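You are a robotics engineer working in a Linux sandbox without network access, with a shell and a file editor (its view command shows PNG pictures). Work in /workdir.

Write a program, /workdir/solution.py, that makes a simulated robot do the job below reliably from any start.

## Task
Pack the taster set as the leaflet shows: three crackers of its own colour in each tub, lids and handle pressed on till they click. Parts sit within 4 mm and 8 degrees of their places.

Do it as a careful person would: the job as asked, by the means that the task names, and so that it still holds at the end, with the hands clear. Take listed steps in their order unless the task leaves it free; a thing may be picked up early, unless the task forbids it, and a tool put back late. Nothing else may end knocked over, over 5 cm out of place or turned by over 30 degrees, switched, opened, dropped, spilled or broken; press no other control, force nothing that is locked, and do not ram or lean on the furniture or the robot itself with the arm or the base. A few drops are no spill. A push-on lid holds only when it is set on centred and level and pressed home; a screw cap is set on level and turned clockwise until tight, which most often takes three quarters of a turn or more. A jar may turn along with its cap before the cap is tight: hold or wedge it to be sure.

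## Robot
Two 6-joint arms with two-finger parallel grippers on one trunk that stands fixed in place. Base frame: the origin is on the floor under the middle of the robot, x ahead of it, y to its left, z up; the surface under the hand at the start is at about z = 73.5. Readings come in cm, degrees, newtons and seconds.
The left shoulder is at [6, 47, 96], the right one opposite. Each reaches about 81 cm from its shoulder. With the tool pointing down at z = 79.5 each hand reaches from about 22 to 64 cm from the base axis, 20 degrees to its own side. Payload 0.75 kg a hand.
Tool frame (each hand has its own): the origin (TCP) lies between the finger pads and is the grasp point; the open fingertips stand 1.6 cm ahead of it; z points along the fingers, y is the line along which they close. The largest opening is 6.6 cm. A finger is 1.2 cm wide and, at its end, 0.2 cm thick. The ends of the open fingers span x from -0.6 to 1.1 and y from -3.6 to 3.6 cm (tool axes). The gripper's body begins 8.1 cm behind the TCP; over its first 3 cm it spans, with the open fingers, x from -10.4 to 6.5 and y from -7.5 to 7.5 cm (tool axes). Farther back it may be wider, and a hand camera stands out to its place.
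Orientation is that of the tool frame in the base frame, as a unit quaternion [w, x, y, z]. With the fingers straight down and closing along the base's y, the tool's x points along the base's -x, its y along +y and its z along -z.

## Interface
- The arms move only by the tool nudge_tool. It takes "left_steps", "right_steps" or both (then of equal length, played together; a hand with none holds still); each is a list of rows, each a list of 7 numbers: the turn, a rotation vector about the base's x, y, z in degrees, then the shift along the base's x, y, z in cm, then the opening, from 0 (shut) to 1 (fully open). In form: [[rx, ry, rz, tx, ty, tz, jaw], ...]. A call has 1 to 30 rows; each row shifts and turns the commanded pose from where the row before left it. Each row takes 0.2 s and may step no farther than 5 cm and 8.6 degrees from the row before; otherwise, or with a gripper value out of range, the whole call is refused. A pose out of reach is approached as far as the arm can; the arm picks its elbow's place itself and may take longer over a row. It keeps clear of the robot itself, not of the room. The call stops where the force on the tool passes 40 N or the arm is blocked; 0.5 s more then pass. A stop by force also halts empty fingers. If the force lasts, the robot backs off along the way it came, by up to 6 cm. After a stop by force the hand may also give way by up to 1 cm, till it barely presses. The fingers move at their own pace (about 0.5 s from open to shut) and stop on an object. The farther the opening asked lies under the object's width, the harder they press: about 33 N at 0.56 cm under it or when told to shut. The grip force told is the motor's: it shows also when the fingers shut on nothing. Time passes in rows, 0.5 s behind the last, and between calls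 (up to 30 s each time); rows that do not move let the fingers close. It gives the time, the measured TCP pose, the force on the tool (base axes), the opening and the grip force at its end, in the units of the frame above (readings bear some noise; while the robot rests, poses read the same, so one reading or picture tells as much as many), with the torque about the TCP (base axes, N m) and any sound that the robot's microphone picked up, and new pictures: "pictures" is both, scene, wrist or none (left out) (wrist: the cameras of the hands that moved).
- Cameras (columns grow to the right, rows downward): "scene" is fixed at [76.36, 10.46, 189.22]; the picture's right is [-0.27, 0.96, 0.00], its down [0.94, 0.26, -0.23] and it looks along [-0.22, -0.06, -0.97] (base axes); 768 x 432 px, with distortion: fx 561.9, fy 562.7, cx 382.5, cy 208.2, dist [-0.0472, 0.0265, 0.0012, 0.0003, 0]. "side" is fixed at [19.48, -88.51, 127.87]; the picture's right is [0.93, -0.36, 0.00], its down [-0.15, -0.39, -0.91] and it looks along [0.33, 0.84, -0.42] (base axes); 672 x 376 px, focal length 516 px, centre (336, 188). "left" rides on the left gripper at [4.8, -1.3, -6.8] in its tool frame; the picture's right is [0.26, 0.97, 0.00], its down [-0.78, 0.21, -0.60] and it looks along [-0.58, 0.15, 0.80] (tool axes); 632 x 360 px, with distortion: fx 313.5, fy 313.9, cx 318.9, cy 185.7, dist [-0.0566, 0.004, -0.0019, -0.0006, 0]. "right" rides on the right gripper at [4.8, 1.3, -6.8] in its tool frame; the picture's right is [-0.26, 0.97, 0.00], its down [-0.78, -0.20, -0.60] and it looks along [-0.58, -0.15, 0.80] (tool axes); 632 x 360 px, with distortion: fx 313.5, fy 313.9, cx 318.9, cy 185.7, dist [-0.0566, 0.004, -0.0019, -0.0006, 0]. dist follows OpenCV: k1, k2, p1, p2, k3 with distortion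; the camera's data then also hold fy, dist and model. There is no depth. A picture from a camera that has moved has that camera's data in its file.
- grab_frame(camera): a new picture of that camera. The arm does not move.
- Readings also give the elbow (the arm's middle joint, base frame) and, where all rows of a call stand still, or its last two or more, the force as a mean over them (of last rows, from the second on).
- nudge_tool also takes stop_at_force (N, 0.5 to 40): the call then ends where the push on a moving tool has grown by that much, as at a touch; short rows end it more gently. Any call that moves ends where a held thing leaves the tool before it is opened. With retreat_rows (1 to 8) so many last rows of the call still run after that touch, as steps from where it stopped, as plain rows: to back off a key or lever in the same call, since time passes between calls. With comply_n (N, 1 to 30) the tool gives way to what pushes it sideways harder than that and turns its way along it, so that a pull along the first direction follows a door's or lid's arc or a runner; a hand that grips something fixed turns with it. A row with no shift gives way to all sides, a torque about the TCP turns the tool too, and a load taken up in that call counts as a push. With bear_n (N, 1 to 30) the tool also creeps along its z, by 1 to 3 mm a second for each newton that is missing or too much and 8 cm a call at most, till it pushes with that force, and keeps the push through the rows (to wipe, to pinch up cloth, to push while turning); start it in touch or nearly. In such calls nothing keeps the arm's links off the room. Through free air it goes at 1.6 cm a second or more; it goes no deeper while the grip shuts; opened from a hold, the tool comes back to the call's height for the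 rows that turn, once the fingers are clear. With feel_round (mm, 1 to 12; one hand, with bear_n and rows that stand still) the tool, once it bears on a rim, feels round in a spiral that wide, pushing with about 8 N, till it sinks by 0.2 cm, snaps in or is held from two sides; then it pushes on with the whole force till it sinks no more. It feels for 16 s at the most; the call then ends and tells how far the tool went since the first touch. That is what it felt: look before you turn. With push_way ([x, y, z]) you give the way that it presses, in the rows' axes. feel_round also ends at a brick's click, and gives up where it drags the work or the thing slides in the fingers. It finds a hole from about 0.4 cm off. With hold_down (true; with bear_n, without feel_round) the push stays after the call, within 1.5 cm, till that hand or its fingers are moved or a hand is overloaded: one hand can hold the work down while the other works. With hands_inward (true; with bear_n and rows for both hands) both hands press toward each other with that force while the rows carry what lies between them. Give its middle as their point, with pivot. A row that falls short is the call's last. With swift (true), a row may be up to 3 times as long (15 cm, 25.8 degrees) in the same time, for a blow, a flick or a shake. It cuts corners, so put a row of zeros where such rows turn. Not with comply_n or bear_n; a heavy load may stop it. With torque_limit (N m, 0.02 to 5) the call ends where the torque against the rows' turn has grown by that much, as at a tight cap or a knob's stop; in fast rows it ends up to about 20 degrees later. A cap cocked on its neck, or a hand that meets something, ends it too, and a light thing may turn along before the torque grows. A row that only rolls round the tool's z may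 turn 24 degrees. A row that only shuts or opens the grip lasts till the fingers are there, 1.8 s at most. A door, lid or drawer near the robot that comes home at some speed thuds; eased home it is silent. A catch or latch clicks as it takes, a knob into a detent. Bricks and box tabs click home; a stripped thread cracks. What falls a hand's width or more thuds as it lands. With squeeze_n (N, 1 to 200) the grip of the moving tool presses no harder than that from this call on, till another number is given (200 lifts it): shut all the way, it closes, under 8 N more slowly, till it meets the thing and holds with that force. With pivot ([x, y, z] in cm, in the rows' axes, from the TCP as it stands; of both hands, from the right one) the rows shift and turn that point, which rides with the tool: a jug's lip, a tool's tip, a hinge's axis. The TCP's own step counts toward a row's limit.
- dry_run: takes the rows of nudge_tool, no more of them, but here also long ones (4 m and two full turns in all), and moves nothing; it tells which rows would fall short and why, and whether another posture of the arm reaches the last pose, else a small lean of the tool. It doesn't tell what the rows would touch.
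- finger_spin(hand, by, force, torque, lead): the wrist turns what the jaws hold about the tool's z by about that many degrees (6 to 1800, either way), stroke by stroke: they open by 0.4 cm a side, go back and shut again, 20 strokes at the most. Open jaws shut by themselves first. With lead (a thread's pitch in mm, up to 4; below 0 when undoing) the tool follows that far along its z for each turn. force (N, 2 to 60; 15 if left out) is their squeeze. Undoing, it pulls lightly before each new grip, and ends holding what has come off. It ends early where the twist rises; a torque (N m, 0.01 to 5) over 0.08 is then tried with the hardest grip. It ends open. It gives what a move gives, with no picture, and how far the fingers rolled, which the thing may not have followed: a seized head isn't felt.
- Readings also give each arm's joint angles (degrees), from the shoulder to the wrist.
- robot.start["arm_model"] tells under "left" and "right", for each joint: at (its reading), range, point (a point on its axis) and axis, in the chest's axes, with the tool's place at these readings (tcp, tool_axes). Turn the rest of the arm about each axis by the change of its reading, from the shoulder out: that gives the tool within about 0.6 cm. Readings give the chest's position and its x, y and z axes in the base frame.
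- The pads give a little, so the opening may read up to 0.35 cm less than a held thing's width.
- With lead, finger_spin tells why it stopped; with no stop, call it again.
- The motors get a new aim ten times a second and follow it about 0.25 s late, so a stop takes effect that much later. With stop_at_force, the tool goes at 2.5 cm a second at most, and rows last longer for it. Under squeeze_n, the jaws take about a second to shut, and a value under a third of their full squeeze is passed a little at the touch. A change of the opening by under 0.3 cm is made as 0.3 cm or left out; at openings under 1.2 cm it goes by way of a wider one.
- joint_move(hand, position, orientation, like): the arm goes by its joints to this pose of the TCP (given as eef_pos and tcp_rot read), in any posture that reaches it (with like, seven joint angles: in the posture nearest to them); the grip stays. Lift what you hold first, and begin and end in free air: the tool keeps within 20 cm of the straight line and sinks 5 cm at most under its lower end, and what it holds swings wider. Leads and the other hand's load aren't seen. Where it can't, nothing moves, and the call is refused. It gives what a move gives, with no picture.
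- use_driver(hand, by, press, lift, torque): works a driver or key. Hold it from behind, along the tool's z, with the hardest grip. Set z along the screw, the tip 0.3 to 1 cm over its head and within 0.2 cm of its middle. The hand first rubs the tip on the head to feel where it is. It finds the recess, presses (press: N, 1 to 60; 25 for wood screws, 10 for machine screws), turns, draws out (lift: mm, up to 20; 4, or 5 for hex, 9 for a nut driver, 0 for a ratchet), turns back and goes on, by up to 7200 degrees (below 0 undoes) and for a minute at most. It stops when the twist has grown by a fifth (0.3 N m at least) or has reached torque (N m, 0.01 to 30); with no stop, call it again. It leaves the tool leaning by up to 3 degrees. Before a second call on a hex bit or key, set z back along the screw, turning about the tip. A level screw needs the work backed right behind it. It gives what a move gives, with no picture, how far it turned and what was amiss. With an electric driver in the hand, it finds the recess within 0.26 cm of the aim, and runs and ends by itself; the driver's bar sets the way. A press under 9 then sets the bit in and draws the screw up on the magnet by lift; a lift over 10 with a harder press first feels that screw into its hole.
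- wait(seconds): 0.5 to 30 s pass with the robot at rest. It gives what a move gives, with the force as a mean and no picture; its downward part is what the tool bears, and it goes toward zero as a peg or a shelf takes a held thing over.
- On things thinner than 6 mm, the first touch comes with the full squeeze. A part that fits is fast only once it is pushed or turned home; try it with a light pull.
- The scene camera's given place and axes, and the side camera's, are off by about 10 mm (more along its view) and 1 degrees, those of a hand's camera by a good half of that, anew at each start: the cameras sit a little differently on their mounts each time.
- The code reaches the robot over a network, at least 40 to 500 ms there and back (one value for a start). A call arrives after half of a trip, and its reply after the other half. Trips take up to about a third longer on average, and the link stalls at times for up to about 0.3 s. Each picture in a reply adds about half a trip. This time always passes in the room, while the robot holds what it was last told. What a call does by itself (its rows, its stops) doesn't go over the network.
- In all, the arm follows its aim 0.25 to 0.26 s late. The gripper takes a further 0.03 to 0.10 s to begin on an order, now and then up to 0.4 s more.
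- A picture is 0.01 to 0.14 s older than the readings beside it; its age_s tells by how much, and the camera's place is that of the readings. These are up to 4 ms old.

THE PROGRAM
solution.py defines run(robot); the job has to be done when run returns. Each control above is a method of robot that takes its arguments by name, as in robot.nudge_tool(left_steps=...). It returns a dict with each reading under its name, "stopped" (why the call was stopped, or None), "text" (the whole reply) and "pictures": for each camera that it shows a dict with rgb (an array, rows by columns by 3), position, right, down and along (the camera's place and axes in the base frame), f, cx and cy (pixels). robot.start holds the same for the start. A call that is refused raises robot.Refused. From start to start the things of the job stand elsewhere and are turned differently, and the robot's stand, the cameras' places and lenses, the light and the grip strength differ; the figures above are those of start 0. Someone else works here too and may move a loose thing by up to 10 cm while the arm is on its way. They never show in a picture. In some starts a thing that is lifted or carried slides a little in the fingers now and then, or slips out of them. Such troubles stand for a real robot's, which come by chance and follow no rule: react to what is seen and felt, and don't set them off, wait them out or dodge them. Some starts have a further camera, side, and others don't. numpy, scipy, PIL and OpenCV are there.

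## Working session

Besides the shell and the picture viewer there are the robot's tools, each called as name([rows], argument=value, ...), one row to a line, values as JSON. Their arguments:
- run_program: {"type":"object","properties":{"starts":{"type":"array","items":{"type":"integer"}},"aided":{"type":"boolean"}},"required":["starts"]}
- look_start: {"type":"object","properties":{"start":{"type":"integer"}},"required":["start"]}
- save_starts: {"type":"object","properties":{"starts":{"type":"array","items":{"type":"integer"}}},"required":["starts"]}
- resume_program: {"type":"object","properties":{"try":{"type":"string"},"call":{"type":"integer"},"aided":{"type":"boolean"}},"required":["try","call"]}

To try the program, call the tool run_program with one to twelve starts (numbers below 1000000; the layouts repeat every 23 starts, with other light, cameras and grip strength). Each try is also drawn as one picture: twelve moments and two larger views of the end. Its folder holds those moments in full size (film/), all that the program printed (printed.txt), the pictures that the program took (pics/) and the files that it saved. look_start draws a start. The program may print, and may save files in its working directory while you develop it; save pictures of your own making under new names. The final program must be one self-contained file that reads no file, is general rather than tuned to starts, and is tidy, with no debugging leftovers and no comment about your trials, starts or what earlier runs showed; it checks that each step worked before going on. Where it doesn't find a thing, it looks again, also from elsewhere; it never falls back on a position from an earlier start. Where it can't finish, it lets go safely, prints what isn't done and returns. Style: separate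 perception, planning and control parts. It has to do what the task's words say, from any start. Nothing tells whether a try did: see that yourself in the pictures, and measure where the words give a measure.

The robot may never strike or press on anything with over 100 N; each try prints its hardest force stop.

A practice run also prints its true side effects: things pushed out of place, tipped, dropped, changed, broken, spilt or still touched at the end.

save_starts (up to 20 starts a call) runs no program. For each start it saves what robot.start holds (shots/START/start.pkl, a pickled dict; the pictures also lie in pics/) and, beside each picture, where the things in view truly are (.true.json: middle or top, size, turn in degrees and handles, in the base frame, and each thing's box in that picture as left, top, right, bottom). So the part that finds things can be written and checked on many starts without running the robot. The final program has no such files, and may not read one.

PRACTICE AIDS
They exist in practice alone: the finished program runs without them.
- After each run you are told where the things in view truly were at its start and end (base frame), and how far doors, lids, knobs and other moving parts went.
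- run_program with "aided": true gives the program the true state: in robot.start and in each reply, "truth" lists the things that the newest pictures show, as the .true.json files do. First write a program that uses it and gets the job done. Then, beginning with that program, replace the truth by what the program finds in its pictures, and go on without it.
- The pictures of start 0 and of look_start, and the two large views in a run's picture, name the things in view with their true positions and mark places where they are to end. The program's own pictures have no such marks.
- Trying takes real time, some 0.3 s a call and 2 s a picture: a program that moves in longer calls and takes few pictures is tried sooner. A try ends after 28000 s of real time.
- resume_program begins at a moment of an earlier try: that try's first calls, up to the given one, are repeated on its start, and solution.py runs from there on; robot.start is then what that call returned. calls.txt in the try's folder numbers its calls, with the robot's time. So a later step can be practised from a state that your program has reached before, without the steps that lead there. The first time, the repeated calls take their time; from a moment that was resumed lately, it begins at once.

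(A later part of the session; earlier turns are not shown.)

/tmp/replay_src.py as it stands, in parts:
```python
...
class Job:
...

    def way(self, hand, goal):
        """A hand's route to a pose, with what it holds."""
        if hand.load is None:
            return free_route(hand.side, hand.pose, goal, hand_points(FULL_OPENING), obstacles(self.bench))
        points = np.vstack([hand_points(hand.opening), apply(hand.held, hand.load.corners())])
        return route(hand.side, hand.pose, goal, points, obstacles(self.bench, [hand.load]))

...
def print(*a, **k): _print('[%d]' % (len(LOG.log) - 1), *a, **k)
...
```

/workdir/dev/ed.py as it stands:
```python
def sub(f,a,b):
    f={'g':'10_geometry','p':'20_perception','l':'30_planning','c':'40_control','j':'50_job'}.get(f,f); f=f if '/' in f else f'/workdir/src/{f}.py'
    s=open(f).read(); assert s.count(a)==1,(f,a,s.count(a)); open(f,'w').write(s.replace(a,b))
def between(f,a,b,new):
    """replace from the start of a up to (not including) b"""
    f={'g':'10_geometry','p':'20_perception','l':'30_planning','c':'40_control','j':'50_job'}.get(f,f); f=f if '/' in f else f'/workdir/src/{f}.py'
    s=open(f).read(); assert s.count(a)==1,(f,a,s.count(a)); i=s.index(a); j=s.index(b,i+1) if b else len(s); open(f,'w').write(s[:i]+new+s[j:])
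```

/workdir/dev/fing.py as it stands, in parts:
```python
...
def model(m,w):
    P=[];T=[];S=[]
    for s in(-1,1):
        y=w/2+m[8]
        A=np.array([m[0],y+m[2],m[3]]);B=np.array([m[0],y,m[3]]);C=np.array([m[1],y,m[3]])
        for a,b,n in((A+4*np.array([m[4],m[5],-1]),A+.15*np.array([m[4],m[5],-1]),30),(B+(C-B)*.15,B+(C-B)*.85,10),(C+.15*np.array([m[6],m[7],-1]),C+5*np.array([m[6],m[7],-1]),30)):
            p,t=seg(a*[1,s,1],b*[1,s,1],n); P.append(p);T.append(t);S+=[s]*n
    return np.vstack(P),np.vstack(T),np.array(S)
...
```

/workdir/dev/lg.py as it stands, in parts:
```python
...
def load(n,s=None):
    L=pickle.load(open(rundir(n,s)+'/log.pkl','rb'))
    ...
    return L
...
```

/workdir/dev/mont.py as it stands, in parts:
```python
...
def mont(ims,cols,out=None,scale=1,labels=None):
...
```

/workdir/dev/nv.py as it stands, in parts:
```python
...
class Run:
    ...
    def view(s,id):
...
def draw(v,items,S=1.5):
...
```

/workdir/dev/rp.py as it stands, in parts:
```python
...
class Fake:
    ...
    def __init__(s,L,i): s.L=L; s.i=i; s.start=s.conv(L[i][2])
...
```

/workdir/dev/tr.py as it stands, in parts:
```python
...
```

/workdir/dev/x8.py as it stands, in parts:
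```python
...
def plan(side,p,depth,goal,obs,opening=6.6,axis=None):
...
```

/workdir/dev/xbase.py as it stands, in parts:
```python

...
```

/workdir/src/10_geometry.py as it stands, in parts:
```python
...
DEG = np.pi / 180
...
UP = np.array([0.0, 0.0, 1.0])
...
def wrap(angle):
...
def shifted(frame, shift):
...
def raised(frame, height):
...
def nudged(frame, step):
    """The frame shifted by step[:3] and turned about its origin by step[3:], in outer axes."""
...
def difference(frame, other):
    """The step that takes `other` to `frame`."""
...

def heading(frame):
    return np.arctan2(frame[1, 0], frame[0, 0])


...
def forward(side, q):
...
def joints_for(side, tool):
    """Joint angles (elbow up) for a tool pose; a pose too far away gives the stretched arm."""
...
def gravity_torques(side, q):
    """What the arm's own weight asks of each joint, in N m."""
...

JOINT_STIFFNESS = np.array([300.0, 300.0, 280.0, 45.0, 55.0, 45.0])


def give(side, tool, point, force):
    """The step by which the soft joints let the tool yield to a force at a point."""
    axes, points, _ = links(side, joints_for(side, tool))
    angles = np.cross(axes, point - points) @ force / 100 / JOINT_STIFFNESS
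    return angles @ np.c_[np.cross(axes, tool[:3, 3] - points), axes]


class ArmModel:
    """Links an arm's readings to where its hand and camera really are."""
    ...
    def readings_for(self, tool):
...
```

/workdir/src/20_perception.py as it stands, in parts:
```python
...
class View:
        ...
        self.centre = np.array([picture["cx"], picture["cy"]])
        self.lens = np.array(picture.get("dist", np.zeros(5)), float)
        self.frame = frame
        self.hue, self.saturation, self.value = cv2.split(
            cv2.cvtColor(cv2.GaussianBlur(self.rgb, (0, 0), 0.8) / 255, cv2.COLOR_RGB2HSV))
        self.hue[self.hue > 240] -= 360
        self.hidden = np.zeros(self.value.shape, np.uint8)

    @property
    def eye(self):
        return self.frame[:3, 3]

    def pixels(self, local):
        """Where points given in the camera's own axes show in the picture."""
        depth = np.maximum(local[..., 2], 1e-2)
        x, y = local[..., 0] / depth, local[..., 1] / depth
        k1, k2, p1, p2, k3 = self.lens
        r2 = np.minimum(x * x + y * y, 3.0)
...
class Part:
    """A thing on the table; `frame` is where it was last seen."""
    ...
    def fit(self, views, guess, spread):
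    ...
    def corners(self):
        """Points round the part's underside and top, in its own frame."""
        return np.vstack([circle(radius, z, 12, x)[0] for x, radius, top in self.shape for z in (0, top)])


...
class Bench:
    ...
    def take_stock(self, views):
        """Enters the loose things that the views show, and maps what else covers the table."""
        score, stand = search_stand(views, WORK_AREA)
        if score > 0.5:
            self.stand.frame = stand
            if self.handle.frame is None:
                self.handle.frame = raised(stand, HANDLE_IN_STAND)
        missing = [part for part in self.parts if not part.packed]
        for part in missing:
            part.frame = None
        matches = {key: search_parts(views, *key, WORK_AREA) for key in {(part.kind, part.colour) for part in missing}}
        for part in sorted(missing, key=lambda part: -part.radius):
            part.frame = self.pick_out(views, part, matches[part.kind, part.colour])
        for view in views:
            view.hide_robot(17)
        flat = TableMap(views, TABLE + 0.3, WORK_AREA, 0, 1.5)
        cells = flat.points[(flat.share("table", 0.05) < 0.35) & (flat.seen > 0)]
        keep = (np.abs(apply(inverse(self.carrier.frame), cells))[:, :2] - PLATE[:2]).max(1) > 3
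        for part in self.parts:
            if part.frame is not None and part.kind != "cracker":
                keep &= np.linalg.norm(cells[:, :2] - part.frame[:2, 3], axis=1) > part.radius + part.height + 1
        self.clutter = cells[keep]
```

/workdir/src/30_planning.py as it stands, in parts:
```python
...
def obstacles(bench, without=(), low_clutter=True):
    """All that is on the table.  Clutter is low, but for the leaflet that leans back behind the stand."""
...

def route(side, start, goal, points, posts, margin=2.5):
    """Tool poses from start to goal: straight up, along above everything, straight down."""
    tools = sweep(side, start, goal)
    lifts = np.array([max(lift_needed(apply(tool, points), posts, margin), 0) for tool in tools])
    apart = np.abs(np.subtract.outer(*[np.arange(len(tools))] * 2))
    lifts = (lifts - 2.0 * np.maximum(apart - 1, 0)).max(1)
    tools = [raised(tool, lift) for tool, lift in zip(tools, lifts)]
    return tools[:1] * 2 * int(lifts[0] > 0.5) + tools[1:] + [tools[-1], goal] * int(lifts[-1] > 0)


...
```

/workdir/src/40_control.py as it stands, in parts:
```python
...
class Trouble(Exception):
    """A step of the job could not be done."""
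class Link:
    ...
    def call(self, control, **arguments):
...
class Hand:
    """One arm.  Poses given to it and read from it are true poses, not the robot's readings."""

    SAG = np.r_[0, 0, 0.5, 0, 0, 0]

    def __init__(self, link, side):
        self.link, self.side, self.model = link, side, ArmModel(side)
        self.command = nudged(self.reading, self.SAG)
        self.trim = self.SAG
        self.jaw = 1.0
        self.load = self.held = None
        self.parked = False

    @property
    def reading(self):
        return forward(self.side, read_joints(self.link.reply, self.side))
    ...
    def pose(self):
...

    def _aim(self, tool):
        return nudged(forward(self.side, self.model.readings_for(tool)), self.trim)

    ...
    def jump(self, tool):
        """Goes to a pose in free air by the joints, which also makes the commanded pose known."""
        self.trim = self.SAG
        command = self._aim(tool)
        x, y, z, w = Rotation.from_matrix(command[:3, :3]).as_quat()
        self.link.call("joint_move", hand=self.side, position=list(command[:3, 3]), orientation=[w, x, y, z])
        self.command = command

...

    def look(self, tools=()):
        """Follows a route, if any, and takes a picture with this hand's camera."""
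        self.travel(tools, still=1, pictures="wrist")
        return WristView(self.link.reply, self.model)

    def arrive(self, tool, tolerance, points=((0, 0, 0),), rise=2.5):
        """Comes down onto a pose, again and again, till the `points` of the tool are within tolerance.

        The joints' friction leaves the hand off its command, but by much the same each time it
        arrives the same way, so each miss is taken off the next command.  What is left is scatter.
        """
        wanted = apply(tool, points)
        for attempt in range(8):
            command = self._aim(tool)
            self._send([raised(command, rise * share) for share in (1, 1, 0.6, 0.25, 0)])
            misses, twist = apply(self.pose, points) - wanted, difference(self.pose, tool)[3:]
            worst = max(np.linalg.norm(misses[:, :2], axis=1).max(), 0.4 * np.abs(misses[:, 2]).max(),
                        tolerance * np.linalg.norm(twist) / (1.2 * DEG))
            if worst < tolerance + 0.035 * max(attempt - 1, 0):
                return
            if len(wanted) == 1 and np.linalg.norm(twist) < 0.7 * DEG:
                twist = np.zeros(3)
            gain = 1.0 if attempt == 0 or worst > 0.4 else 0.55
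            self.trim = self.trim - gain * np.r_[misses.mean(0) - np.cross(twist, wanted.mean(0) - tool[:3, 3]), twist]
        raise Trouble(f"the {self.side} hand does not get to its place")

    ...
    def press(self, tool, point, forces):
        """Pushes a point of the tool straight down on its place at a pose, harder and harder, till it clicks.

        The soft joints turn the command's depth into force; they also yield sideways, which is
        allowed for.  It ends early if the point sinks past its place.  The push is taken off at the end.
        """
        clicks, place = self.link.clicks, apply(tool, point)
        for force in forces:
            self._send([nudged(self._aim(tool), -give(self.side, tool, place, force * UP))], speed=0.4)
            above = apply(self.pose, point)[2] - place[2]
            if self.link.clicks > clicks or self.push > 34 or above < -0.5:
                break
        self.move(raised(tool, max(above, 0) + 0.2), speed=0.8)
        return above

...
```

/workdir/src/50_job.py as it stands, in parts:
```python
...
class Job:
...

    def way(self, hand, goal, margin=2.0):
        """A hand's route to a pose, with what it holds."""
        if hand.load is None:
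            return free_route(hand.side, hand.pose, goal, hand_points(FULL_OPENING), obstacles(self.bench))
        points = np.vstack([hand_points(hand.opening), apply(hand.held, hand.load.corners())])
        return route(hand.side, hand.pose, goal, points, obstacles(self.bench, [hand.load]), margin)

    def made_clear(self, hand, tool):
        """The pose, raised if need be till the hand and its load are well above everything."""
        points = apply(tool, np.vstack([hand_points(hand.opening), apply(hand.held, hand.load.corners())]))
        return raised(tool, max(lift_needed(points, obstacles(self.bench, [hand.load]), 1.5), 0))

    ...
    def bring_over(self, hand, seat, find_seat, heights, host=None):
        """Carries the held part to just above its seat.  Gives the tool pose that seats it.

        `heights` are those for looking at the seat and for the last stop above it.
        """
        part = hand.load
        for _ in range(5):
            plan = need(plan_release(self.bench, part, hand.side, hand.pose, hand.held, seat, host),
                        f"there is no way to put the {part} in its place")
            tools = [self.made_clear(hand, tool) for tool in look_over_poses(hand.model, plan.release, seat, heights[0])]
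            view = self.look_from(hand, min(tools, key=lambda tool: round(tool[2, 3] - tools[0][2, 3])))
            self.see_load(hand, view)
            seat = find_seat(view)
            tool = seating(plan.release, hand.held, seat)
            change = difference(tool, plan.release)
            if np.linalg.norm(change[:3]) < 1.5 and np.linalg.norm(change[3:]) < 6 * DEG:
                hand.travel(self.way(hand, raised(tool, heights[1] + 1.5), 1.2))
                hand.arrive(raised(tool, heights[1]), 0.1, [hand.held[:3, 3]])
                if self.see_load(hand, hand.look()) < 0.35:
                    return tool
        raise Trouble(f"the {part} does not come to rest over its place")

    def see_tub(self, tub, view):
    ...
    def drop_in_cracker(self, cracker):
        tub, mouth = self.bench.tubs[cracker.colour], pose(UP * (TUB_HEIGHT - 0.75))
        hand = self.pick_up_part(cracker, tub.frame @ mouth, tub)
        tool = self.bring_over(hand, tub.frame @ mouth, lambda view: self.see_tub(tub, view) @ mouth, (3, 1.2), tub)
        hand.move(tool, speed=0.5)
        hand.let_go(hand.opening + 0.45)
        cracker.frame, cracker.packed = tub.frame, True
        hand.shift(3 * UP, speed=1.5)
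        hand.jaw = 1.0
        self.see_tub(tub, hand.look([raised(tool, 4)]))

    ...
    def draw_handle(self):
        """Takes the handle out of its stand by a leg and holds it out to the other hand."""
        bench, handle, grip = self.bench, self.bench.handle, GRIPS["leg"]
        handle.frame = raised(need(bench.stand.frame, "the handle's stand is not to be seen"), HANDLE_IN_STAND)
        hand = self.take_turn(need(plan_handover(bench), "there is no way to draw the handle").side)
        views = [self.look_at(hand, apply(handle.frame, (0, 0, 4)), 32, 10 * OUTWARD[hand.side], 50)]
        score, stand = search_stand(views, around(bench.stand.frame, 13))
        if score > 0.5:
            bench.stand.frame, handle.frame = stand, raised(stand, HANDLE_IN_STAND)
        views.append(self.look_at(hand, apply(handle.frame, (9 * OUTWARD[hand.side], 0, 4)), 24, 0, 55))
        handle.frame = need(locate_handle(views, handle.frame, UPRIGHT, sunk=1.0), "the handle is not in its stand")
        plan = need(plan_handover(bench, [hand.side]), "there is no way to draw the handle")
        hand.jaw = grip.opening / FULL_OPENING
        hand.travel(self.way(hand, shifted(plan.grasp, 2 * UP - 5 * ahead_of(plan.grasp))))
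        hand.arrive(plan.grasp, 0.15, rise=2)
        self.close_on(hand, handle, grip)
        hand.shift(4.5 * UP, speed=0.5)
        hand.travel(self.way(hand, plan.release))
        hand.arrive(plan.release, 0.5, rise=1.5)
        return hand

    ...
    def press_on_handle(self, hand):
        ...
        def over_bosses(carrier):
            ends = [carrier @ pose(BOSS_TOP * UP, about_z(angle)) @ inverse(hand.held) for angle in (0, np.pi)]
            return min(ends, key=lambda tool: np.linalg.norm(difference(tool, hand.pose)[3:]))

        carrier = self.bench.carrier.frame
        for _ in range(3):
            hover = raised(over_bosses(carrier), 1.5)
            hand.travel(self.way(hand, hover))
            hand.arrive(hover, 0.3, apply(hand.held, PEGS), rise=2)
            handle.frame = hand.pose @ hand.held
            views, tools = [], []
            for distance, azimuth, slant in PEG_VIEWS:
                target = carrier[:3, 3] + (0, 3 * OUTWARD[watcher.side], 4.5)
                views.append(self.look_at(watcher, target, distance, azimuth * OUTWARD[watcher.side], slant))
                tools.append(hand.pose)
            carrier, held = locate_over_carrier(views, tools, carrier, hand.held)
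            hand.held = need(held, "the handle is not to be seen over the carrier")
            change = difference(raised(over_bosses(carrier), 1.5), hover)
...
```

```bash
cd /workdir/runs; sed -n '13,40p' 024_start12/printed.txt | cut -c1-420; cd ../dev; python tr.py 24_12 right 30 35; echo; sed -n '14,26p' ../runs/024_start14/printed.txt | cut -c1-200;  python tr.py 24_14 right 29 36;python tr.py 24_14 left 29 36
```

```text
[24] stock green tub ([35.3, -21.9], 0.3); orange tub ([50.3, -42.1], 0.4); red tub ([40.9, -8.7], 0.1); green cracker ([47.5, 17.7], 0.2); orange cracker ([42.3, 17.4], 0.1); red cracker ([47.0, 23.9], 0.3); green cracker ([41.1, 29.2], 0.2); orange cracker ([52.6, 24.0], 0.2); red cracker ([52.0, 29.2], 0.1); green cracker ([51.6, 35.2], 0.2); orange cracker ([46.2, 34.8], 0.3); red cracker ([40.6, 34.0], 0.2); gre
[24] CHECKPOINT ready
[24]   plan right cost 4.3 lean 25 az 35>5
[25]   carrier [-0.01 -0.04 -0.    0.15  0.12 -0.05] (250 0.82) Terr [ 0.05 -0.06 -0.  ] tilt 0
[27]   carrier [-0.03 -0.02  0.01  0.31  0.43  0.11] (119 0.49) Terr [ 0.03 -0.08  0.01] tilt 0
[30]   grip 5.74 23.2 at [-0.09 -0.14 -0.14 -0.9   0.66  0.34]
[35] !! stopped in row 5 (right hand): the force on the tool passed its limit at 40 N (the readings are from after the stop); the commanded pose is now the measured one None
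[35] NOT DONE stopped in row 5 (right hand): the force on the tool passed its limit at 40 N (the readings are from after the stop)
[36]   IN []
[36] real s 111 cpu 11
30 t70.7 rows 2 [0. 0. 0. 0. 0. 0.] P [54.79 -4.01 76.2 ] az/lean [76.66 24.34] F [9.4, 7.0, 4.1] w 5.74 23.2   
31 t75.0 rows 18 [ -1.79   0.79  -7.42 -25.76   6.5    2.69] P [28.82  2.61 79.72] az/lean [70.29 24.24] F [0.5, -0.1, 5.2] w 5.77 23.7   
32 t76.5 rows 5 [-0.05 -0.09 -0.12  0.05 -0.02 -2.  ] P [29.01  3.15 78.8 ] az/lean [71.27 25.98] F [-4.8, -5.9, 16.6] w 5.77 23.6   
33 t78.1 rows 5 [-0.68  1.02 -1.28 -0.1  -0.39 -1.43] P [29.12  3.47 78.75] az/lean [70.54 26.87] F [-4.3, -5.4, 25.5] w 5.77 23.3   
34 t79.6 rows 5 [-1.58  1.13 -0.54 -0.2  -0.7  -1.38] P [29.21  3.52 78.74] az/lean [70.14 26.7 ] F [-8.5, -11.7, 35.5] w 5.77 23.7   
35 t81.4 rows 5 [-1.42  1.05 -0.14 -0.29 -0.76 -1.37] P [29.2   3.58 78.83] az/lean [70.5 26.9] F [0.5, 1.4, 2.1] w 5.77 23.5 stopped in row 5 (right hand): the force on the tool passed its limit at 40 N (the readings are from after the stop); the commanded pose is now the measured one  

[24] CHECKPOINT ready
[24]   plan right cost 5.2 lean 30 az 9>-15
[25]   carrier [-0.07 -0.05  0.08  0.   -0.31 -0.15] (228 0.82) Terr [0.89 0.79 0.08] tilt 0
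[29]   carrier [-0.    0.05  0.04 -0.06 -0.21  0.02] (83 0.42) Terr [0.89 0.84 0.04] tilt 0
[32]   grip 5.73 22.7 at [-0.03 -0.06  0.1   0.08 -0.29 -0.22]
[33] !! MOVED orange taster lid [43.2, -0.9, 74.1] 32.0 [39.6, -0.5, 74.1] 46.0 0
[36]   let go pink carrier [31.1   5.77 73.25] F [-3.0, -7.1, 4.7] w 5.73
[38]   carrier [ 0.08 -0.17 -0.28 -0.47 -0.39 -0.37] (419 0.97) Terr [ 0.85  0.62 -0.28] tilt 0
[39]   carrier [ 0.05  0.06 -0.32 -0.23 -0.59  0.19] (427 0.96) Terr [ 0.9   0.68 -0.32] tilt 0
[40]   carrier [ 0.03 -0.06 -0.21 -0.47 -0.88 -0.13] (395 0.99) Terr [ 0.85  0.54 -0.21] tilt 0
[41]   carrier [-0.09 -0.03 -0.23 -0.36 -0.04 -0.26] (378 0.98) Terr [ 0.72  0.52 -0.23] tilt 0
[41] calibrated right [-0.31 -0.57 -0.84  3.29 -2.37 -2.06] [0.   0.02 0.09 0.53 0.35 0.  ] res [0.6 0.7 0.9 1.2 0.5 2.2 2.7 2.4 2.4 2.  3.1 3.8 4.6]
[43]   carrier [ 0.02  0.03 -0.1  -0.   -0.08  0.05] (411 0.93) Terr [ 0.8   0.58 -0.1 ] tilt 0
29 t71.2 rows 1 [0. 0. 0. 0. 0. 0.] P [55.42 -0.56 78.86] az/lean [51.91 30.16] F [-2.6, -1.3, 3.0] w 6.6 0.1   PIC
30 t73.3 rows 4 [ 0.04  0.04  0.13 -0.04  0.07 -2.5 ] P [55.43 -0.71 76.44] az/lean [51.74 30.24] F [-2.0, -2.5, 4.6] w 6.6 0.1   
31 t74.4 rows 1 [0. 0. 0. 0. 0. 0.] P [55.38 -0.73 76.24] az/lean [52.25 30.05] F [-8.3, -9.3, 5.1] w 5.73 23.1   
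32 t75.5 rows 2 [0. 0. 0. 0. 0. 0.] P [55.38 -0.73 76.24] az/lean [52.15 30.06] F [-8.8, -9.4, 5.7] w 5.73 22.7   
33 t78.9 rows 14 [ -0.44  -1.52  -2.21 -24.17   5.83   3.11] P [30.59  5.37 79.38] az/lean [49.69 29.13] F [0.5, 1.7, 3.5] w 5.73 22.8   
34 t80.5 rows 5 [ 0.03 -0.    0.07 -0.01  0.   -1.99] P [30.58  5.28 77.26] az/lean [49.88 28.93] F [-2.2, 0.9, 2.7] w 5.73 22.4   
35 t82.1 rows 5 [ 0.87 -0.62  0.12  0.18  0.43  0.09] P [30.75  5.46 77.17] az/lean [49.84 29.46] F [-1.9, -5.9, 4.1] w 5.73 22.5   
36 t83.2 rows 3 [ 0.02 -0.01  0.04 -0.    0.   -1.19] P [30.79  5.43 76.  ] az/lean [49.71 29.59] F [-3.0, -7.1, 4.7] w 5.73 23.9   
29 t71.2 rows 0 [0. 0. 0. 0. 0. 0.] P [ 27.91  36.17 102.81] az/lean [-26.39  -1.  ] F [2.3, -1.1, 0.8] w 6.6 0.0   PIC
30 t73.3 rows 0 [0. 0. 0. 0. 0. 0.] P [ 27.91  36.17 102.81] az/lean [-26.39  -1.  ] F [2.6, -0.9, -1.1] w 6.6 0.1   
31 t74.4 rows 0 [0. 0. 0. 0. 0. 0.] P [ 27.87  36.14 102.83] az/lean [-26.39  -0.99] F [1.4, -0.2, 0.2] w 6.6 0.1   
32 t75.5 rows 0 [0. 0. 0. 0. 0. 0.] P [ 27.87  36.14 102.83] az/lean [-26.39  -0.99] F [1.5, -1.4, -0.3] w 6.6 0.1   
33 t78.9 rows 0 [0. 0. 0. 0. 0. 0.] P [ 27.86  36.14 102.83] az/lean [-26.39  -0.99] F [1.6, -0.6, -0.1] w 6.6 0.1   
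34 t80.5 rows 0 [0. 0. 0. 0. 0. 0.] P [ 27.86  36.14 102.84] az/lean [-26.39  -0.99] F [1.1, -1.1, -1.5] w 6.6 0.0   
35 t82.1 rows 0 [0. 0. 0. 0. 0. 0.] P [ 27.86  36.14 102.84] az/lean [-26.39  -0.99] F [0.5, -1.3, -0.7] w 6.6 0.0   
36 t83.2 rows 0 [0. 0. 0. 0. 0. 0.] P [ 27.86  36.14 102.84] az/lean [-26.39  -0.99] F [1.4, -0.8, 0.2] w 6.6 0.0   
```

View /workdir/runs/024_start12/film.png

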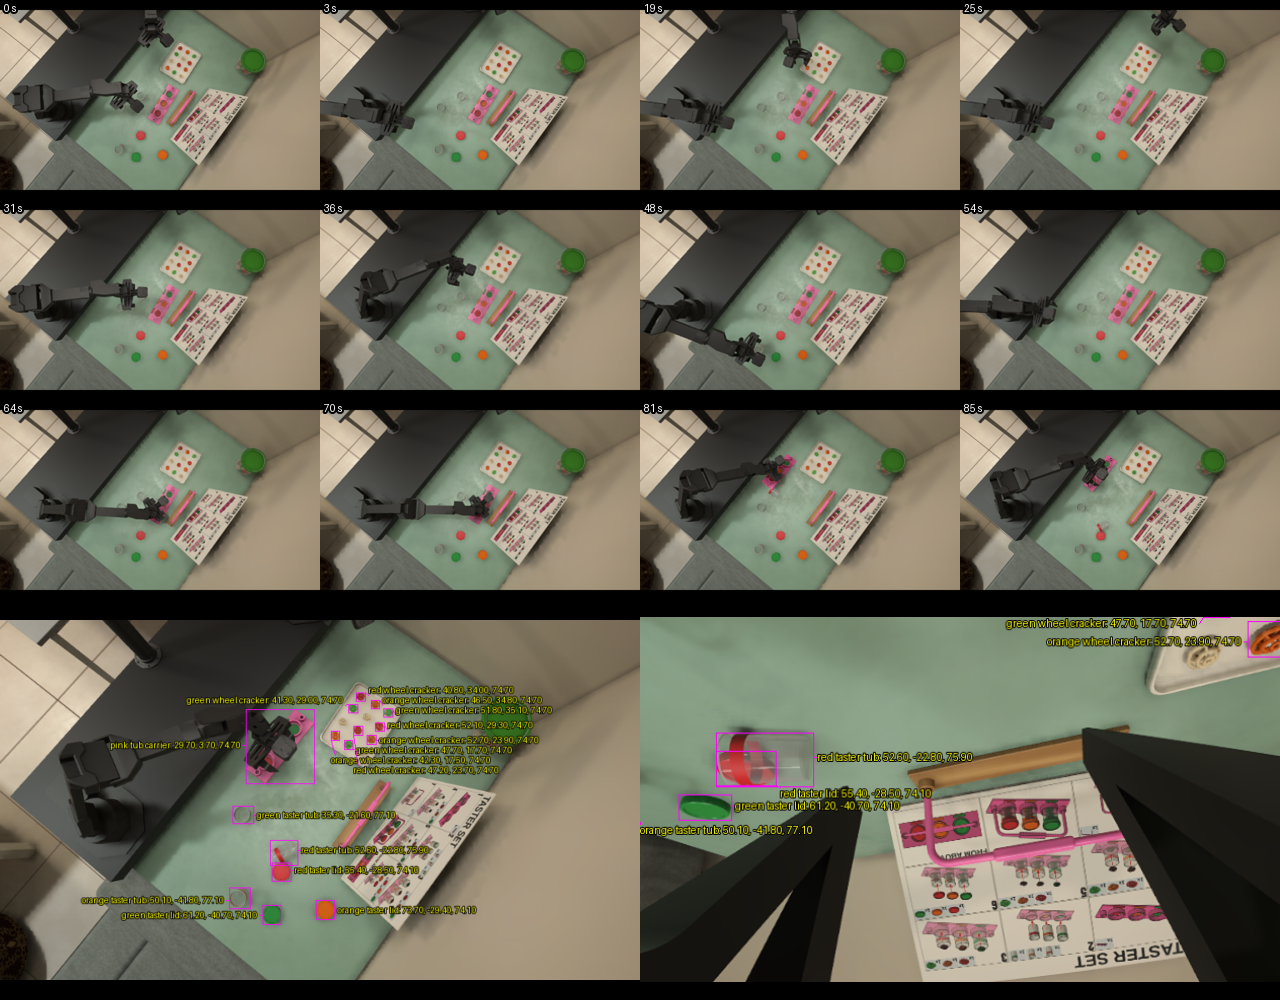

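```bash
cd /workdir/dev; head -13 ../runs/024_start14/printed.txt | cut -c1-220; sed -n '26,34p' ../runs/024_start14/printed.txt | cut -c1-260; python - <<'E'
from nv import *
R=Run('24_12')
print(np.array(R.L[31][1]['right_steps'])[:,3:6].cumsum(0).T)
for i in (27,30,31,32,35):
    for t in R.L[i][2].get('truth') or []:
        if t['name'] in('pink tub carrier','red taster tub'): print(i,t)
R=Run('24_14')
print(np.array(R.L[33][1]['right_steps'])[:,3:6].cumsum(0).T)
for i in (3,4,8,14,18,25,29,32,33,34,38):
    for t in R.L[i][2].get('truth') or []:
        if t['name'] in('pink tub carrier',): print(i,t)
E
```

```text
[4]   carrier [-3.28 -0.14 -0.12 -0.31  0.67 -0.62] (340 0.98) Terr [-0.08 -0.14 -0.12] tilt 0
[5]   carrier [-0.01 -0.02 -0.11  0.    0.21 -0.05] (387 0.99) Terr [ 0.31 -0.   -0.11] tilt 0
[6]   carrier [ 0.06  0.07 -0.12  0.21 -0.22  0.19] (394 0.98) Terr [ 0.53  0.28 -0.12] tilt 0
[7]   carrier [-0.02 -0.05  0.03  0.11 -0.02  0.13] (315 0.97) Terr [0.37 0.1  0.03] tilt 0
[8]   carrier [-0.05  0.06  0.06  0.01  0.06  0.06] (366 0.97) Terr [0.3  0.25 0.06] tilt 0
[8] calibrated left [-0.   -0.05 -0.07  0.76 -0.   -0.17] [ 0.   -0.01  0.01 -0.07  0.04  0.  ] res [0.7 0.7 0.8 1.  0.5]
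[14]   carrier [ 0.28 -2.43 -1.31 -4.57 -0.01 -0.69] (396 0.98) Terr [ 0.65 -2.26 -1.31] tilt 0
[15]   carrier [-0.08  0.19  0.18 -0.28 -0.21 -0.09] (409 0.99) Terr [0.6  0.71 0.18] tilt 0
[16]   carrier [-0.04  0.   -0.15 -0.4  -0.24 -0.03] (380 0.98) Terr [ 0.98  0.88 -0.15] tilt 0
[17]   carrier [-0.   -0.03  0.05 -0.5  -0.53 -0.26] (414 0.98) Terr [0.97 0.81 0.05] tilt 0
[18]   carrier [-0.08  0.01  0.05 -0.28 -0.24 -0.21] (340 0.98) Terr [0.9  0.86 0.05] tilt 0
[18] calibrated right [-0.32 -0.2  -0.4   3.28 -2.69 -2.09] [ 0.   -0.   -0.01  0.17  0.02  0.  ] res [0.6 0.7 1.  1.3 0.5 1.4 1.7 1.4 1.5 1. ]
[24] stock green tub ([72.3, -29.8], 1.8); orange tub ([67.7, -18.9], 1.5); red tub ([58.9, -21.0], 1.4); green cracker ([58.5, 27.6], 1.2); orange cracker ([53.0, 28.0], 1.1); red cracker ([58.5, 33.5], 1.0); green crac
[43]   carrier [ 0.02  0.03 -0.1  -0.   -0.08  0.05] (411 0.93) Terr [ 0.8   0.58 -0.1 ] tilt 0
[44]   carrier [ 0.04 -0.08 -0.08 -0.07  0.23  0.12] (297 0.96) Terr [ 0.84  0.48 -0.08] tilt 0
[45]   carrier [ 0.05  0.05  0.    0.01 -0.43 -0.  ] (407 0.97) Terr [0.82 0.63 0.  ] tilt 0
[45] calibrated left [ 0.69 -0.38  0.05  0.76  0.08 -0.03] [ 0.    0.02 -0.    0.11  0.23  0.  ] res [1.1 0.9 0.9 1.2 0.8 2.1 2.7 2.3 2.3 1.9 3.1 3.7 4.8 0.9 1.9 1.5]
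[45] CHECKPOINT green tub
[45]   plan right cost 2.8 lean 36 az -0>0
[47]   find green tub [-0.37 -0.02  0.15] (160 0.89) Terr [1.06 0.98 0.47] tilt 0
[50]   find green tub [-0.01  0.    0.01] (132 0.80) Terr [1.06 0.98 0.47] tilt 0
[53]   grip 4.71 9.9 at [ 0.17 -0.11 -0.15 -0.27  0.16 -0.36]
[[ -0.02  -0.04  -0.04  -1.33  -2.63  -3.93  -5.24  -7.84 -10.45 -13.06 -15.67 -18.26 -20.84 -23.39 -25.87 -25.87 -25.81 -25.76]
 [ -0.07  -0.14  -0.14   0.5    1.15   1.73   2.3    3.31   4.18   4.91   5.5    5.96   6.29   6.49   6.55   6.55   6.53   6.5 ]
 [  2.05   4.09   4.09   5.24   6.38   7.53   8.67   8.95   9.24   9.22   9.2    9.18   9.15   9.11   7.4    7.4    5.05   2.69]]
27 {'name': 'pink tub carrier', 'centre': [54.8, -3.5, 74.7], 'size': [26.4, 8.4, 2.5], 'yaw': -84.0, 'tilt': 0, 'foot_top_z': [73.5, 76.0]}
27 {'name': 'red taster tub', 'centre': [40.9, -8.6, 77.1], 'size': [5.1, 5.1, 7.2], 'yaw': 153.0, 'tilt': 0, 'foot_top_z': [73.5, 80.7]}
30 {'name': 'pink tub carrier', 'centre': [54.9, -3.5, 74.8], 'size': [26.4, 8.4, 2.5], 'yaw': -84.0, 'tilt': 0, 'foot_top_z': [73.5, 76.0]}
30 {'name': 'red taster tub', 'centre': [40.9, -8.6, 77.1], 'size': [5.1, 5.1, 7.2], 'yaw': 153.0, 'tilt': 0, 'foot_top_z': [73.5, 80.7]}
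31 {'name': 'pink tub carrier', 'centre': [29.1, 3.2, 78.1], 'size': [26.4, 8.4, 2.5], 'yaw': -90.0, 'tilt': 7, 'foot_top_z': [75.1, 81.1]}
31 {'name': 'red taster tub', 'centre': [35.1, -9.3, 75.8], 'size': [5.1, 5.1, 7.2], 'yaw': 100.0, 'tilt': 88, 'foot_top_z': [72.2, 79.5]}
32 {'name': 'pink tub carrier', 'centre': [29.3, 3.8, 77.2], 'size': [26.4, 8.4, 2.5], 'yaw': -89.0, 'tilt': 11, 'foot_top_z': [73.3, 81.0]}
32 {'name': 'red taster tub', 'centre': [35.1, -9.2, 75.8], 'size': [5.1, 5.1, 7.2], 'yaw': 101.0, 'tilt': 88, 'foot_top_z': [72.2, 79.5]}
35 {'name': 'pink tub carrier', 'centre': [29.4, 4.3, 77.2], 'size': [26.4, 8.4, 2.5], 'yaw': -90.0, 'tilt': 11, 'foot_top_z': [73.3, 81.0]}
35 {'name': 'red taster tub', 'centre': [35.0, -9.1, 75.9], 'size': [5.1, 5.1, 7.2], 'yaw': 101.0, 'tilt': 88, 'foot_top_z': [72.3, 79.4]}
[[ -0.06  -0.11  -2.56  -5.01  -7.45  -9.89 -12.32 -14.73 -17.13 -19.5  -21.83 -24.15 -24.15 -24.17]
 [ -0.09  -0.22   0.84   1.8    2.67   3.44   4.09   4.65   5.1    5.44   5.68   5.83   5.82   5.83]
 [  1.9    1.81   2.57   2.87   3.18   3.19   3.22   3.25   3.29   3.34   4.69   5.05   5.05   3.11]]
3 {'name': 'pink tub carrier', 'centre': [54.8, -1.2, 74.7], 'size': [26.4, 8.4, 2.5], 'yaw': -89.0, 'tilt': 0, 'foot_top_z': [73.5, 76.0]}
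4 {'name': 'pink tub carrier', 'centre': [54.8, -1.2, 74.7], 'size': [26.4, 8.4, 2.5], 'yaw': -89.0, 'tilt': 0, 'foot_top_z': [73.5, 76.0]}
8 {'name': 'pink tub carrier', 'centre': [54.8, -1.2, 74.7], 'size': [26.4, 8.4, 2.5], 'yaw': -89.0, 'tilt': 0, 'foot_top_z': [73.5, 76.0]}
14 {'name': 'pink tub carrier', 'centre': [54.8, -1.2, 74.7], 'size': [26.4, 8.4, 2.5], 'yaw': -89.0, 'tilt': 0, 'foot_top_z': [73.5, 76.0]}
18 {'name': 'pink tub carrier', 'centre': [54.8, -1.2, 74.7], 'size': [26.4, 8.4, 2.5], 'yaw': -89.0, 'tilt': 0, 'foot_top_z': [73.5, 76.0]}
25 {'name': 'pink tub carrier', 'centre': [54.8, -1.2, 74.7], 'size': [26.4, 8.4, 2.5], 'yaw': -89.0, 'tilt': 0, 'foot_top_z': [73.5, 76.0]}
29 {'name': 'pink tub carrier', 'centre': [54.8, -1.2, 74.7], 'size': [26.4, 8.4, 2.5], 'yaw': -89.0, 'tilt': 0, 'foot_top_z': [73.5, 76.0]}
32 {'name': 'pink tub carrier', 'centre': [54.8, -1.2, 74.8], 'size': [26.4, 8.4, 2.5], 'yaw': -89.0, 'tilt': 0, 'foot_top_z': [73.5, 76.0]}
33 {'name': 'pink tub carrier', 'centre': [30.2, 5.2, 78.2], 'size': [26.4, 8.4, 2.5], 'yaw': -92.0, 'tilt': 1, 'foot_top_z': [76.6, 79.8]}
34 {'name': 'pink tub carrier', 'centre': [30.1, 5.1, 76.1], 'size': [26.4, 8.4, 2.5], 'yaw': -91.0, 'tilt': 1, 'foot_top_z': [74.5, 77.6]}
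38 {'name': 'pink tub carrier', 'centre': [30.3, 5.3, 74.7], 'size': [26.4, 8.4, 2.5], 'yaw': -91.0, 'tilt': 0, 'foot_top_z': [73.5, 76.0]}
```

```bash
cd /workdir; cp -r src src_old3; cat > /tmp/e1.py <<'E'
import sys; sys.path.insert(0,'/workdir/dev')
from ed import *
sub('g','''JOINT_STIFFNESS = np.array([300.0, 300.0, 280.0, 45.0, 55.0, 45.0])
''','''JOINT_STIFFNESS = np.array([300.0, 300.0, 280.0, 45.0, 55.0, 45.0])
JOINT_SAG = np.array([0, 0.125, 0.125, 0.45, 0.3, 0]) * DEG
JOINT_FRICTION = np.array([0.05, 0.19, 0.16, 0.16, 0.21, 0.13]) * DEG
FRICTION_GROWTH = 0.064 * DEG


def command_for(side, q, ways):
    """The pose to command so that joints going these ways (-1 to 1) get to `q` despite weight and friction."""
    torques = gravity_torques(side, q)
    return forward(side, q - JOINT_SAG * torques + ways * (JOINT_FRICTION + FRICTION_GROWTH * np.abs(torques)))
''')
sub('g','''def heading(frame):''','''def strides(start, goal, length, angle):
    """Evenly spaced poses on the straight way to the goal, no farther apart than a length and an angle."""
    step = difference(goal, start)
    count = int(max(1, np.ceil(np.linalg.norm(step[:3]) / length), np.ceil(np.linalg.norm(step[3:]) / angle)))
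    return [nudged(start, step * (k + 1) / count) for k in range(count)]


def heading(frame):''')
between('c','''    SAG = np.r_''','''    @property
    def reading''','''    def __init__(self, link, side):
        self.link, self.side, self.model = link, side, ArmModel(side)
        self.aim = self.command = self.reading
        self.ways = np.zeros(6)
        self.trim = np.zeros(6)
        self.jaw = 1.0
        self.load = self.held = None
        self.parked = False

''')
between('c','''    def _aim(self, tool):''','''    def look(self''','''    def _aim_for(self, tool):
        return nudged(forward(self.side, self.model.readings_for(tool)), self.trim)

    def _rows_to(self, aim):
        """Rows that make the readings go to a pose close by."""
        q = joints_for(self.side, aim)
        self.ways = np.clip(self.ways + wrap(q - joints_for(self.side, self.aim)) / (0.3 * DEG), -1, 1)
        self.aim, rows = aim, []
        for command in strides(self.command, command_for(self.side, q, self.ways), 4.9, 8.4 * DEG):
            step, self.command = difference(command, self.command), command
            rows.append([*(step[3:] / DEG), *step[:3], self.jaw])
        return rows

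    def _send(self, aims, speed=4.0, still=0, **options):
        """Plays straight legs through poses of the readings, at `speed` cm a row at most."""
        rows = []
        for aim in aims:
            for stride in strides(self.aim, aim, speed, 7.8 * DEG):
                rows += self._rows_to(stride)
        rows += [[0.0] * 6 + [self.jaw]] * still
        self.parked = False
        while rows:
            batch, rows = rows[:30], rows[30:]
            self.link.call("nudge_tool", **{self.side + "_steps": batch}, **({} if rows else options))
            stop = self.link.reply["stopped"] or "out of reach" in self.link.reply["text"] and "out of reach"
            if stop:
                self.aim = self.command = self.reading
                raise Trouble(stop.split(";")[0])

    def jump(self, tool):
        """Goes to a pose in free air by the joints, which also makes the commanded pose known."""
        self.trim = np.zeros(6)
        aim = self._aim_for(tool)
        x, y, z, w = Rotation.from_matrix(aim[:3, :3]).as_quat()
        self.link.call("joint_move", hand=self.side, position=list(aim[:3, 3]), orientation=[w, x, y, z])
        self.aim = self.command = aim

    def move(self, *tools, **options):
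        self._send([self._aim_for(tool) for tool in tools], **options)

    def travel(self, tools, **options):
        """Follows a route; what was learnt of the friction at its start fades on the way."""
        aims = []
        for tool in tools:
            aims.append(self._aim_for(tool))
            self.trim = 0.7 * self.trim
        self._send(aims, speed=4.5 if self.load is None else 3.5, **options)

    def shift(self, step, **options):
        self._send([shifted(self.aim, step)], **options)

    def rise(self, height):
        """Goes straight up, and makes sure that it has."""
        wanted = self.pose[2, 3] + height
        for _ in range(3):
            self.shift(UP * (wanted - self.pose[2, 3]), speed=1)
            if self.pose[2, 3] > wanted - 0.7:
                return
        raise Trouble(f"the {self.side} hand does not rise")

    def relax(self):
        """Stays where it is, without pushing or pulling."""
        self.aim, self.ways = self.reading, np.zeros(6)
        self._send([self.aim], still=1)

''')
sub('c','''    def arrive(self, tool, tolerance, points=((0, 0, 0),), rise=2.5):''','''    def arrive(self, tool, tolerance, points=((0, 0, 0),)):''')
sub('c','''            command = self._aim(tool)
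            self._send([raised(command, rise * share) for share in (1, 1, 0.6, 0.25, 0)])
''','''            self._send([raised(self._aim_for(tool), height) for height in (1.8, 1.8, 1.1, 0.45, 0)])
''')
sub('c','''nudged(self._aim(tool), -give''','''nudged(self._aim_for(tool), -give''')
sub('c','''        self.move(raised(tool, max(above, 0) + 0.2), speed=0.8)
''','''        self.relax()
''')
sub('l','''def route(side, start, goal, points, posts, margin=2.5):''','''def route(side, start, goal, points, posts, margin=2.5):''')
sub('p','''for x, radius, top in self.shape for z in (0, top)])''','''for x, radius, top in self.shape for z in (0, top / 2, top)])''')
sub('p','''"""Points round the part's underside and top, in its own frame."""''','''"""Points round the part's outside, in its own frame."""''')
sub('j','''    def way(self, hand, goal, margin=2.0):''','''    def way(self, hand, goal):''')
sub('j','''        return route(hand.side, hand.pose, goal, points, obstacles(self.bench, [hand.load]), margin)''','''        margin = 4.0 if hand.load.kind == "carrier" else 1.9
        return route(hand.side, hand.pose, goal, points, obstacles(self.bench, [hand.load]), margin)''')
sub('j','''obstacles(self.bench, [hand.load]), 1.5), 0))''','''obstacles(self.bench, [hand.load]), 1.9), 0))''')
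sub('j','''raised(tool, heights[1] + 1.5), 1.2))''','''raised(tool, heights[1] + 1.8)))''')
sub('j','''        hand.shift(3 * UP, speed=1.5)
        hand.jaw = 1.0
        self.see_tub(tub, hand.look([raised(tool, 4)]))''','''        hand.rise(3)
        hand.jaw = 1.0
        self.see_tub(tub, hand.look([raised(tool, 4)]))''')
sub('j','''hand.arrive(plan.grasp, 0.15, rise=2)''','''hand.arrive(plan.grasp, 0.15)''')
sub('j','''hand.arrive(plan.release, 0.5, rise=1.5)''','''hand.arrive(plan.release, 0.5)''')
sub('j','''PEGS), rise=2)
            handle.frame''','''PEGS))
            handle.frame''')
sub('j','''PEGS), rise=2)
        home''','''PEGS))
        home''')
sub('j','''                hand.shift(3 * UP, speed=1.5)
                hand.jaw = 1.0''','''                hand.rise(3)
                hand.jaw = 1.0''')
E
python /tmp/e1.py; grep -n "rise=" src/*; sed -n 1,200p dev/rp.py
```

```text
"""rp.py RUN[_START] [FROM]: replays the current code on a run's logged replies"""
import sys,subprocess,os; sys.path.insert(0,'/workdir/dev')
from lg import *
class End(BaseException): pass
class Fake:
    class Refused(Exception): pass
    def __init__(s,L,i): s.L=L; s.i=i; s.start=s.conv(L[i][2])
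    def conv(s,r):
        r=dict(r); r['pictures']={c:dict(p,rgb=p['rgb']) for c,p in r.get('pictures',{}).items()}; return r
    def __getattr__(s,name):
        def f(**k):
            s.i+=1
            if s.i>=len(s.L): raise End('log ended')
            n,kk,r=s.L[s.i]
            if n!=name or set(k)!=set(kk): raise End(f'diverged at {s.i}: {name} {list(k)} vs {n} {list(kk)}')
            if 'refused' in r: raise s.Refused(r['refused'])
            return s.conv(r)
        return f
def build(run,fr=0,x='job'):
    s=''.join(open(f).read() for f in sorted(glob.glob('/workdir/src/*.py')))+open('/workdir/dev/xbase.py').read()+open(f'/workdir/dev/{x}.py').read()
    st=''
    if fr:
        N=pickle.load(open(rundir(*run.split('_'))+'/notes.pkl','rb'))[0]; c={i:k['data'] for i,t,k in N if t=='checkpoint'}
        fr=max(i for i in c if i<=fr); st=c[fr]
    s+=f'\n_STATE={st!r}\n_FROM={fr}\n'+open('/workdir/dev/harness.py').read()
    open('/tmp/replay_src.py','w').write(s); g={'__name__':'sol'}; exec(compile(s,'/tmp/replay_src.py','exec'),g); return g,fr
def replay(g,run,fr):
    L=load(*run.split('_')); g['LOG']=g['_Log'](Fake(L,fr))
    try: g['_run'](g['LOG'])
    except End as e: print(e)
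if __name__=='__main__':
    g,fr=build(sys.argv[1],int(sys.argv[2]) if len(sys.argv)>2 else 0); replay(g,sys.argv[1],fr)
```

```bash
cd /workdir/runs; python - <<'E'
import re,glob
for f in sorted(glob.glob('/workdir/runs/02[1-4]*/printed.txt')):
    for l in open(f):
        if '] stock' in l:
            bad=[p.strip() for p in l.split('stock')[1].split(' stand ')[0].split(';') if 'None' in p or abs(float(re.findall(r'-?[\d.]+',p)[-1]))>1.5 or p.endswith('-1.0)')]
            if bad: print(f.split('/')[3],l.split()[0],bad)
E
```

```text
022_start2 [107] ['red tub ([95.3, 66.3], 78.8)']
022_start2 [125] ['red tub ([95.7, 66.9], 97.0)']
022_start2 [143] ['red tub None']
022_start3 [95] ['orange tub None']
022_start3 [113] ['orange tub None']
022_start3 [131] ['orange tub ([93.9, 64.9], 90.5)']
022_start5 [115] ['red tub None']
022_start5 [133] ['red tub ([95.6, 67.5], 85.7)']
022_start5 [151] ['red tub None']
024_start13 [231] ['orange cracker None']
024_start13 [249] ['orange cracker ([82.7, 56.0], 24.8)']
024_start13 [267] ['orange cracker None']
024_start13 [285] ['orange cracker ([82.6, 55.3], 24.5)']
024_start14 [24] ['green tub ([72.3, -29.8], 1.8)']
024_start2 [221] ['green cracker None', 'orange cracker ([82.3, 54.2], 27.6)', 'red cracker ([81.7, 50.2], 22.9)']
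024_start2 [239] ['green cracker None', 'orange cracker None', 'red cracker ([81.9, 50.2], 31.4)']
```

```bash
cd /workdir/dev; for s in 5 9 11 16; do echo == $s; grep -E "plan|held|Packing|seated" ../runs/024_start$s/printed.txt | head -12 | cut -c1-140; done
```

```text
== 5
[24]   plan right cost 0.3 lean 5 az -35>35
[47]   plan right cost 2.8 lean 32 az 0>12
[55]   held [-0.17  0.01  0.1  -0.41 -1.3   0.24] (107 0.78) Terr [-0.78 -0.69  1.17] tilt 19
[62]   held None (25 0.18) Terr [-0.43  1.46  1.  ] tilt 42
[62] Packing the green tub: the green tub is not to be seen in the hand.
[67]   held None (25 0.19) Terr [-0.45  1.29  0.96] tilt 44
[67] Packing the green tub: the green tub is not to be seen in the hand.
[72]   held None (23 0.17) Terr [-0.45  1.24  1.03] tilt 44
[72] Packing the green tub: the green tub is not to be seen in the hand.
[77]   held None (26 0.19) Terr [-0.45  1.32  1.  ] tilt 44
[77] Packing the green tub: the green tub is not to be seen in the hand.
== 9
[24]   plan right cost 19.1 lean 35 az 20>17
[43]   plan left cost 0.1 lean 0 az 0>24
[51]   held [-0.17  0.01  0.03  0.07 -1.41 -0.01] (106 0.91) Terr [ 0.04 -0.19 -0.01] tilt 1
[55]   held [ 0.01 -0.01 -0.01  0.08  0.05 -0.  ] (109 0.94) Terr [ 0.01 -0.12 -0.  ] tilt 1
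[58]   held [-0.01 -0.03 -0.01  0.22 -0.16  0.  ] (109 0.95) Terr [-0.01 -0.23  0.05] tilt 1
[60]   seated green tub [-0.02  0.09  0.   -0.22 -0.32 -0.  ] True (137 0.96) Terr [ 0.02 -0.2   0.  ] tilt 0
[60]   plan right cost 1.4 lean 24 az -0>24
[69]   held [ 0.03 -0.05 -0.08  0.11  1.22 -0.06] (112 0.85) Terr [-0.06 -1.09  0.67] tilt 14
[73]   held [ 0.9  -0.2  -0.73  1.82 12.08 -1.15] (25 0.19) Terr [ 0.22 -0.96  0.71] tilt 13
[74]   held [-0.    0.01  0.01 -0.06  0.02  0.04] (28 0.21) Terr [ 1.25 -1.14  1.18] tilt 25
[78]   held None (28 0.21) Terr [-0.08 -0.03  0.24] tilt 4
[78] Packing the orange tub: the orange tub is not to be seen in the hand.
== 11
[24]   plan right cost 0.6 lean 10 az -44>35
[43]   plan right cost 4.1 lean 36 az 0>12
[55]   held [-0.44 -0.17  0.18  1.14 -4.51 -0.65] (51 0.34) Terr [-0.16 -0.94  1.35] tilt 22
[59]   held None (35 0.28) Terr [0.19 1.21 0.92] tilt 30
[59] Packing the red tub: the red tub is not to be seen in the hand.
[64]   held None (50 0.33) Terr [0.14 1.04 0.88] tilt 32
[64] Packing the red tub: the red tub is not to be seen in the hand.
[69]   held None (40 0.31) Terr [0.1  1.08 0.92] tilt 32
[69] Packing the red tub: the red tub is not to be seen in the hand.
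[74]   held None (53 0.33) Terr [0.08 1.03 0.98] tilt 32
[74] Packing the red tub: the red tub is not to be seen in the hand.
== 16
[24]   plan right cost 4.1 lean 30 az -7>-15
[47]   plan right cost 2.0 lean 28 az 12>0
[55]   held [-0.24  0.05  0.16 -0.64 -1.37  0.33] (23 0.16) Terr [-0.31 -0.72  0.65] tilt 16
[60]   held None (38 0.29) Terr [0.7 1.5 0.3] tilt 39
[60] Packing the green tub: the green tub is not to be seen in the hand.
[65]   held None (36 0.28) Terr [0.64 1.39 0.2 ] tilt 41
[65] Packing the green tub: the green tub is not to be seen in the hand.
[70]   held None (32 0.23) Terr [0.69 1.4  0.26] tilt 41
[70] Packing the green tub: the green tub is not to be seen in the hand.
[75]   held None (21 0.15) Terr [0.63 1.34 0.28] tilt 41
[75] Packing the green tub: the green tub is not to be seen in the hand.
```

```bash
cd /workdir/dev; python - <<'E'
from nv import *
ims=[];lab=[]
for run,i in (('24_11',55),('24_16',55),('24_5',55),('24_9',73),('24_9',74),('24_9',78)):
    R=Run(run); v=R.view(i); k=[k for j,t,k in R.N if t=='held' and j==i][0]; F=k['found'] if k['found'] is not None else k['last']
    p=Part(*k['part']); f=p.fit([v],v.tool@F,np.r_[[1.]*3,[8*DEG]*3]); print(run,i,f.agreeing,round(f.share,2))
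    ims.append(draw(v,[(v.tool@F,partial(tub_edges,colour=k['part'][1]))],1)); lab.append(f'{run} {i}')
mont(ims,2,'../v/a.png',1,lab)
E
```

```text
24_11 55 82 0.62
24_16 55 78 0.58
24_5 55 107 0.78
24_9 73 94 0.69
24_9 74 101 0.74
24_9 78 60 0.42
```

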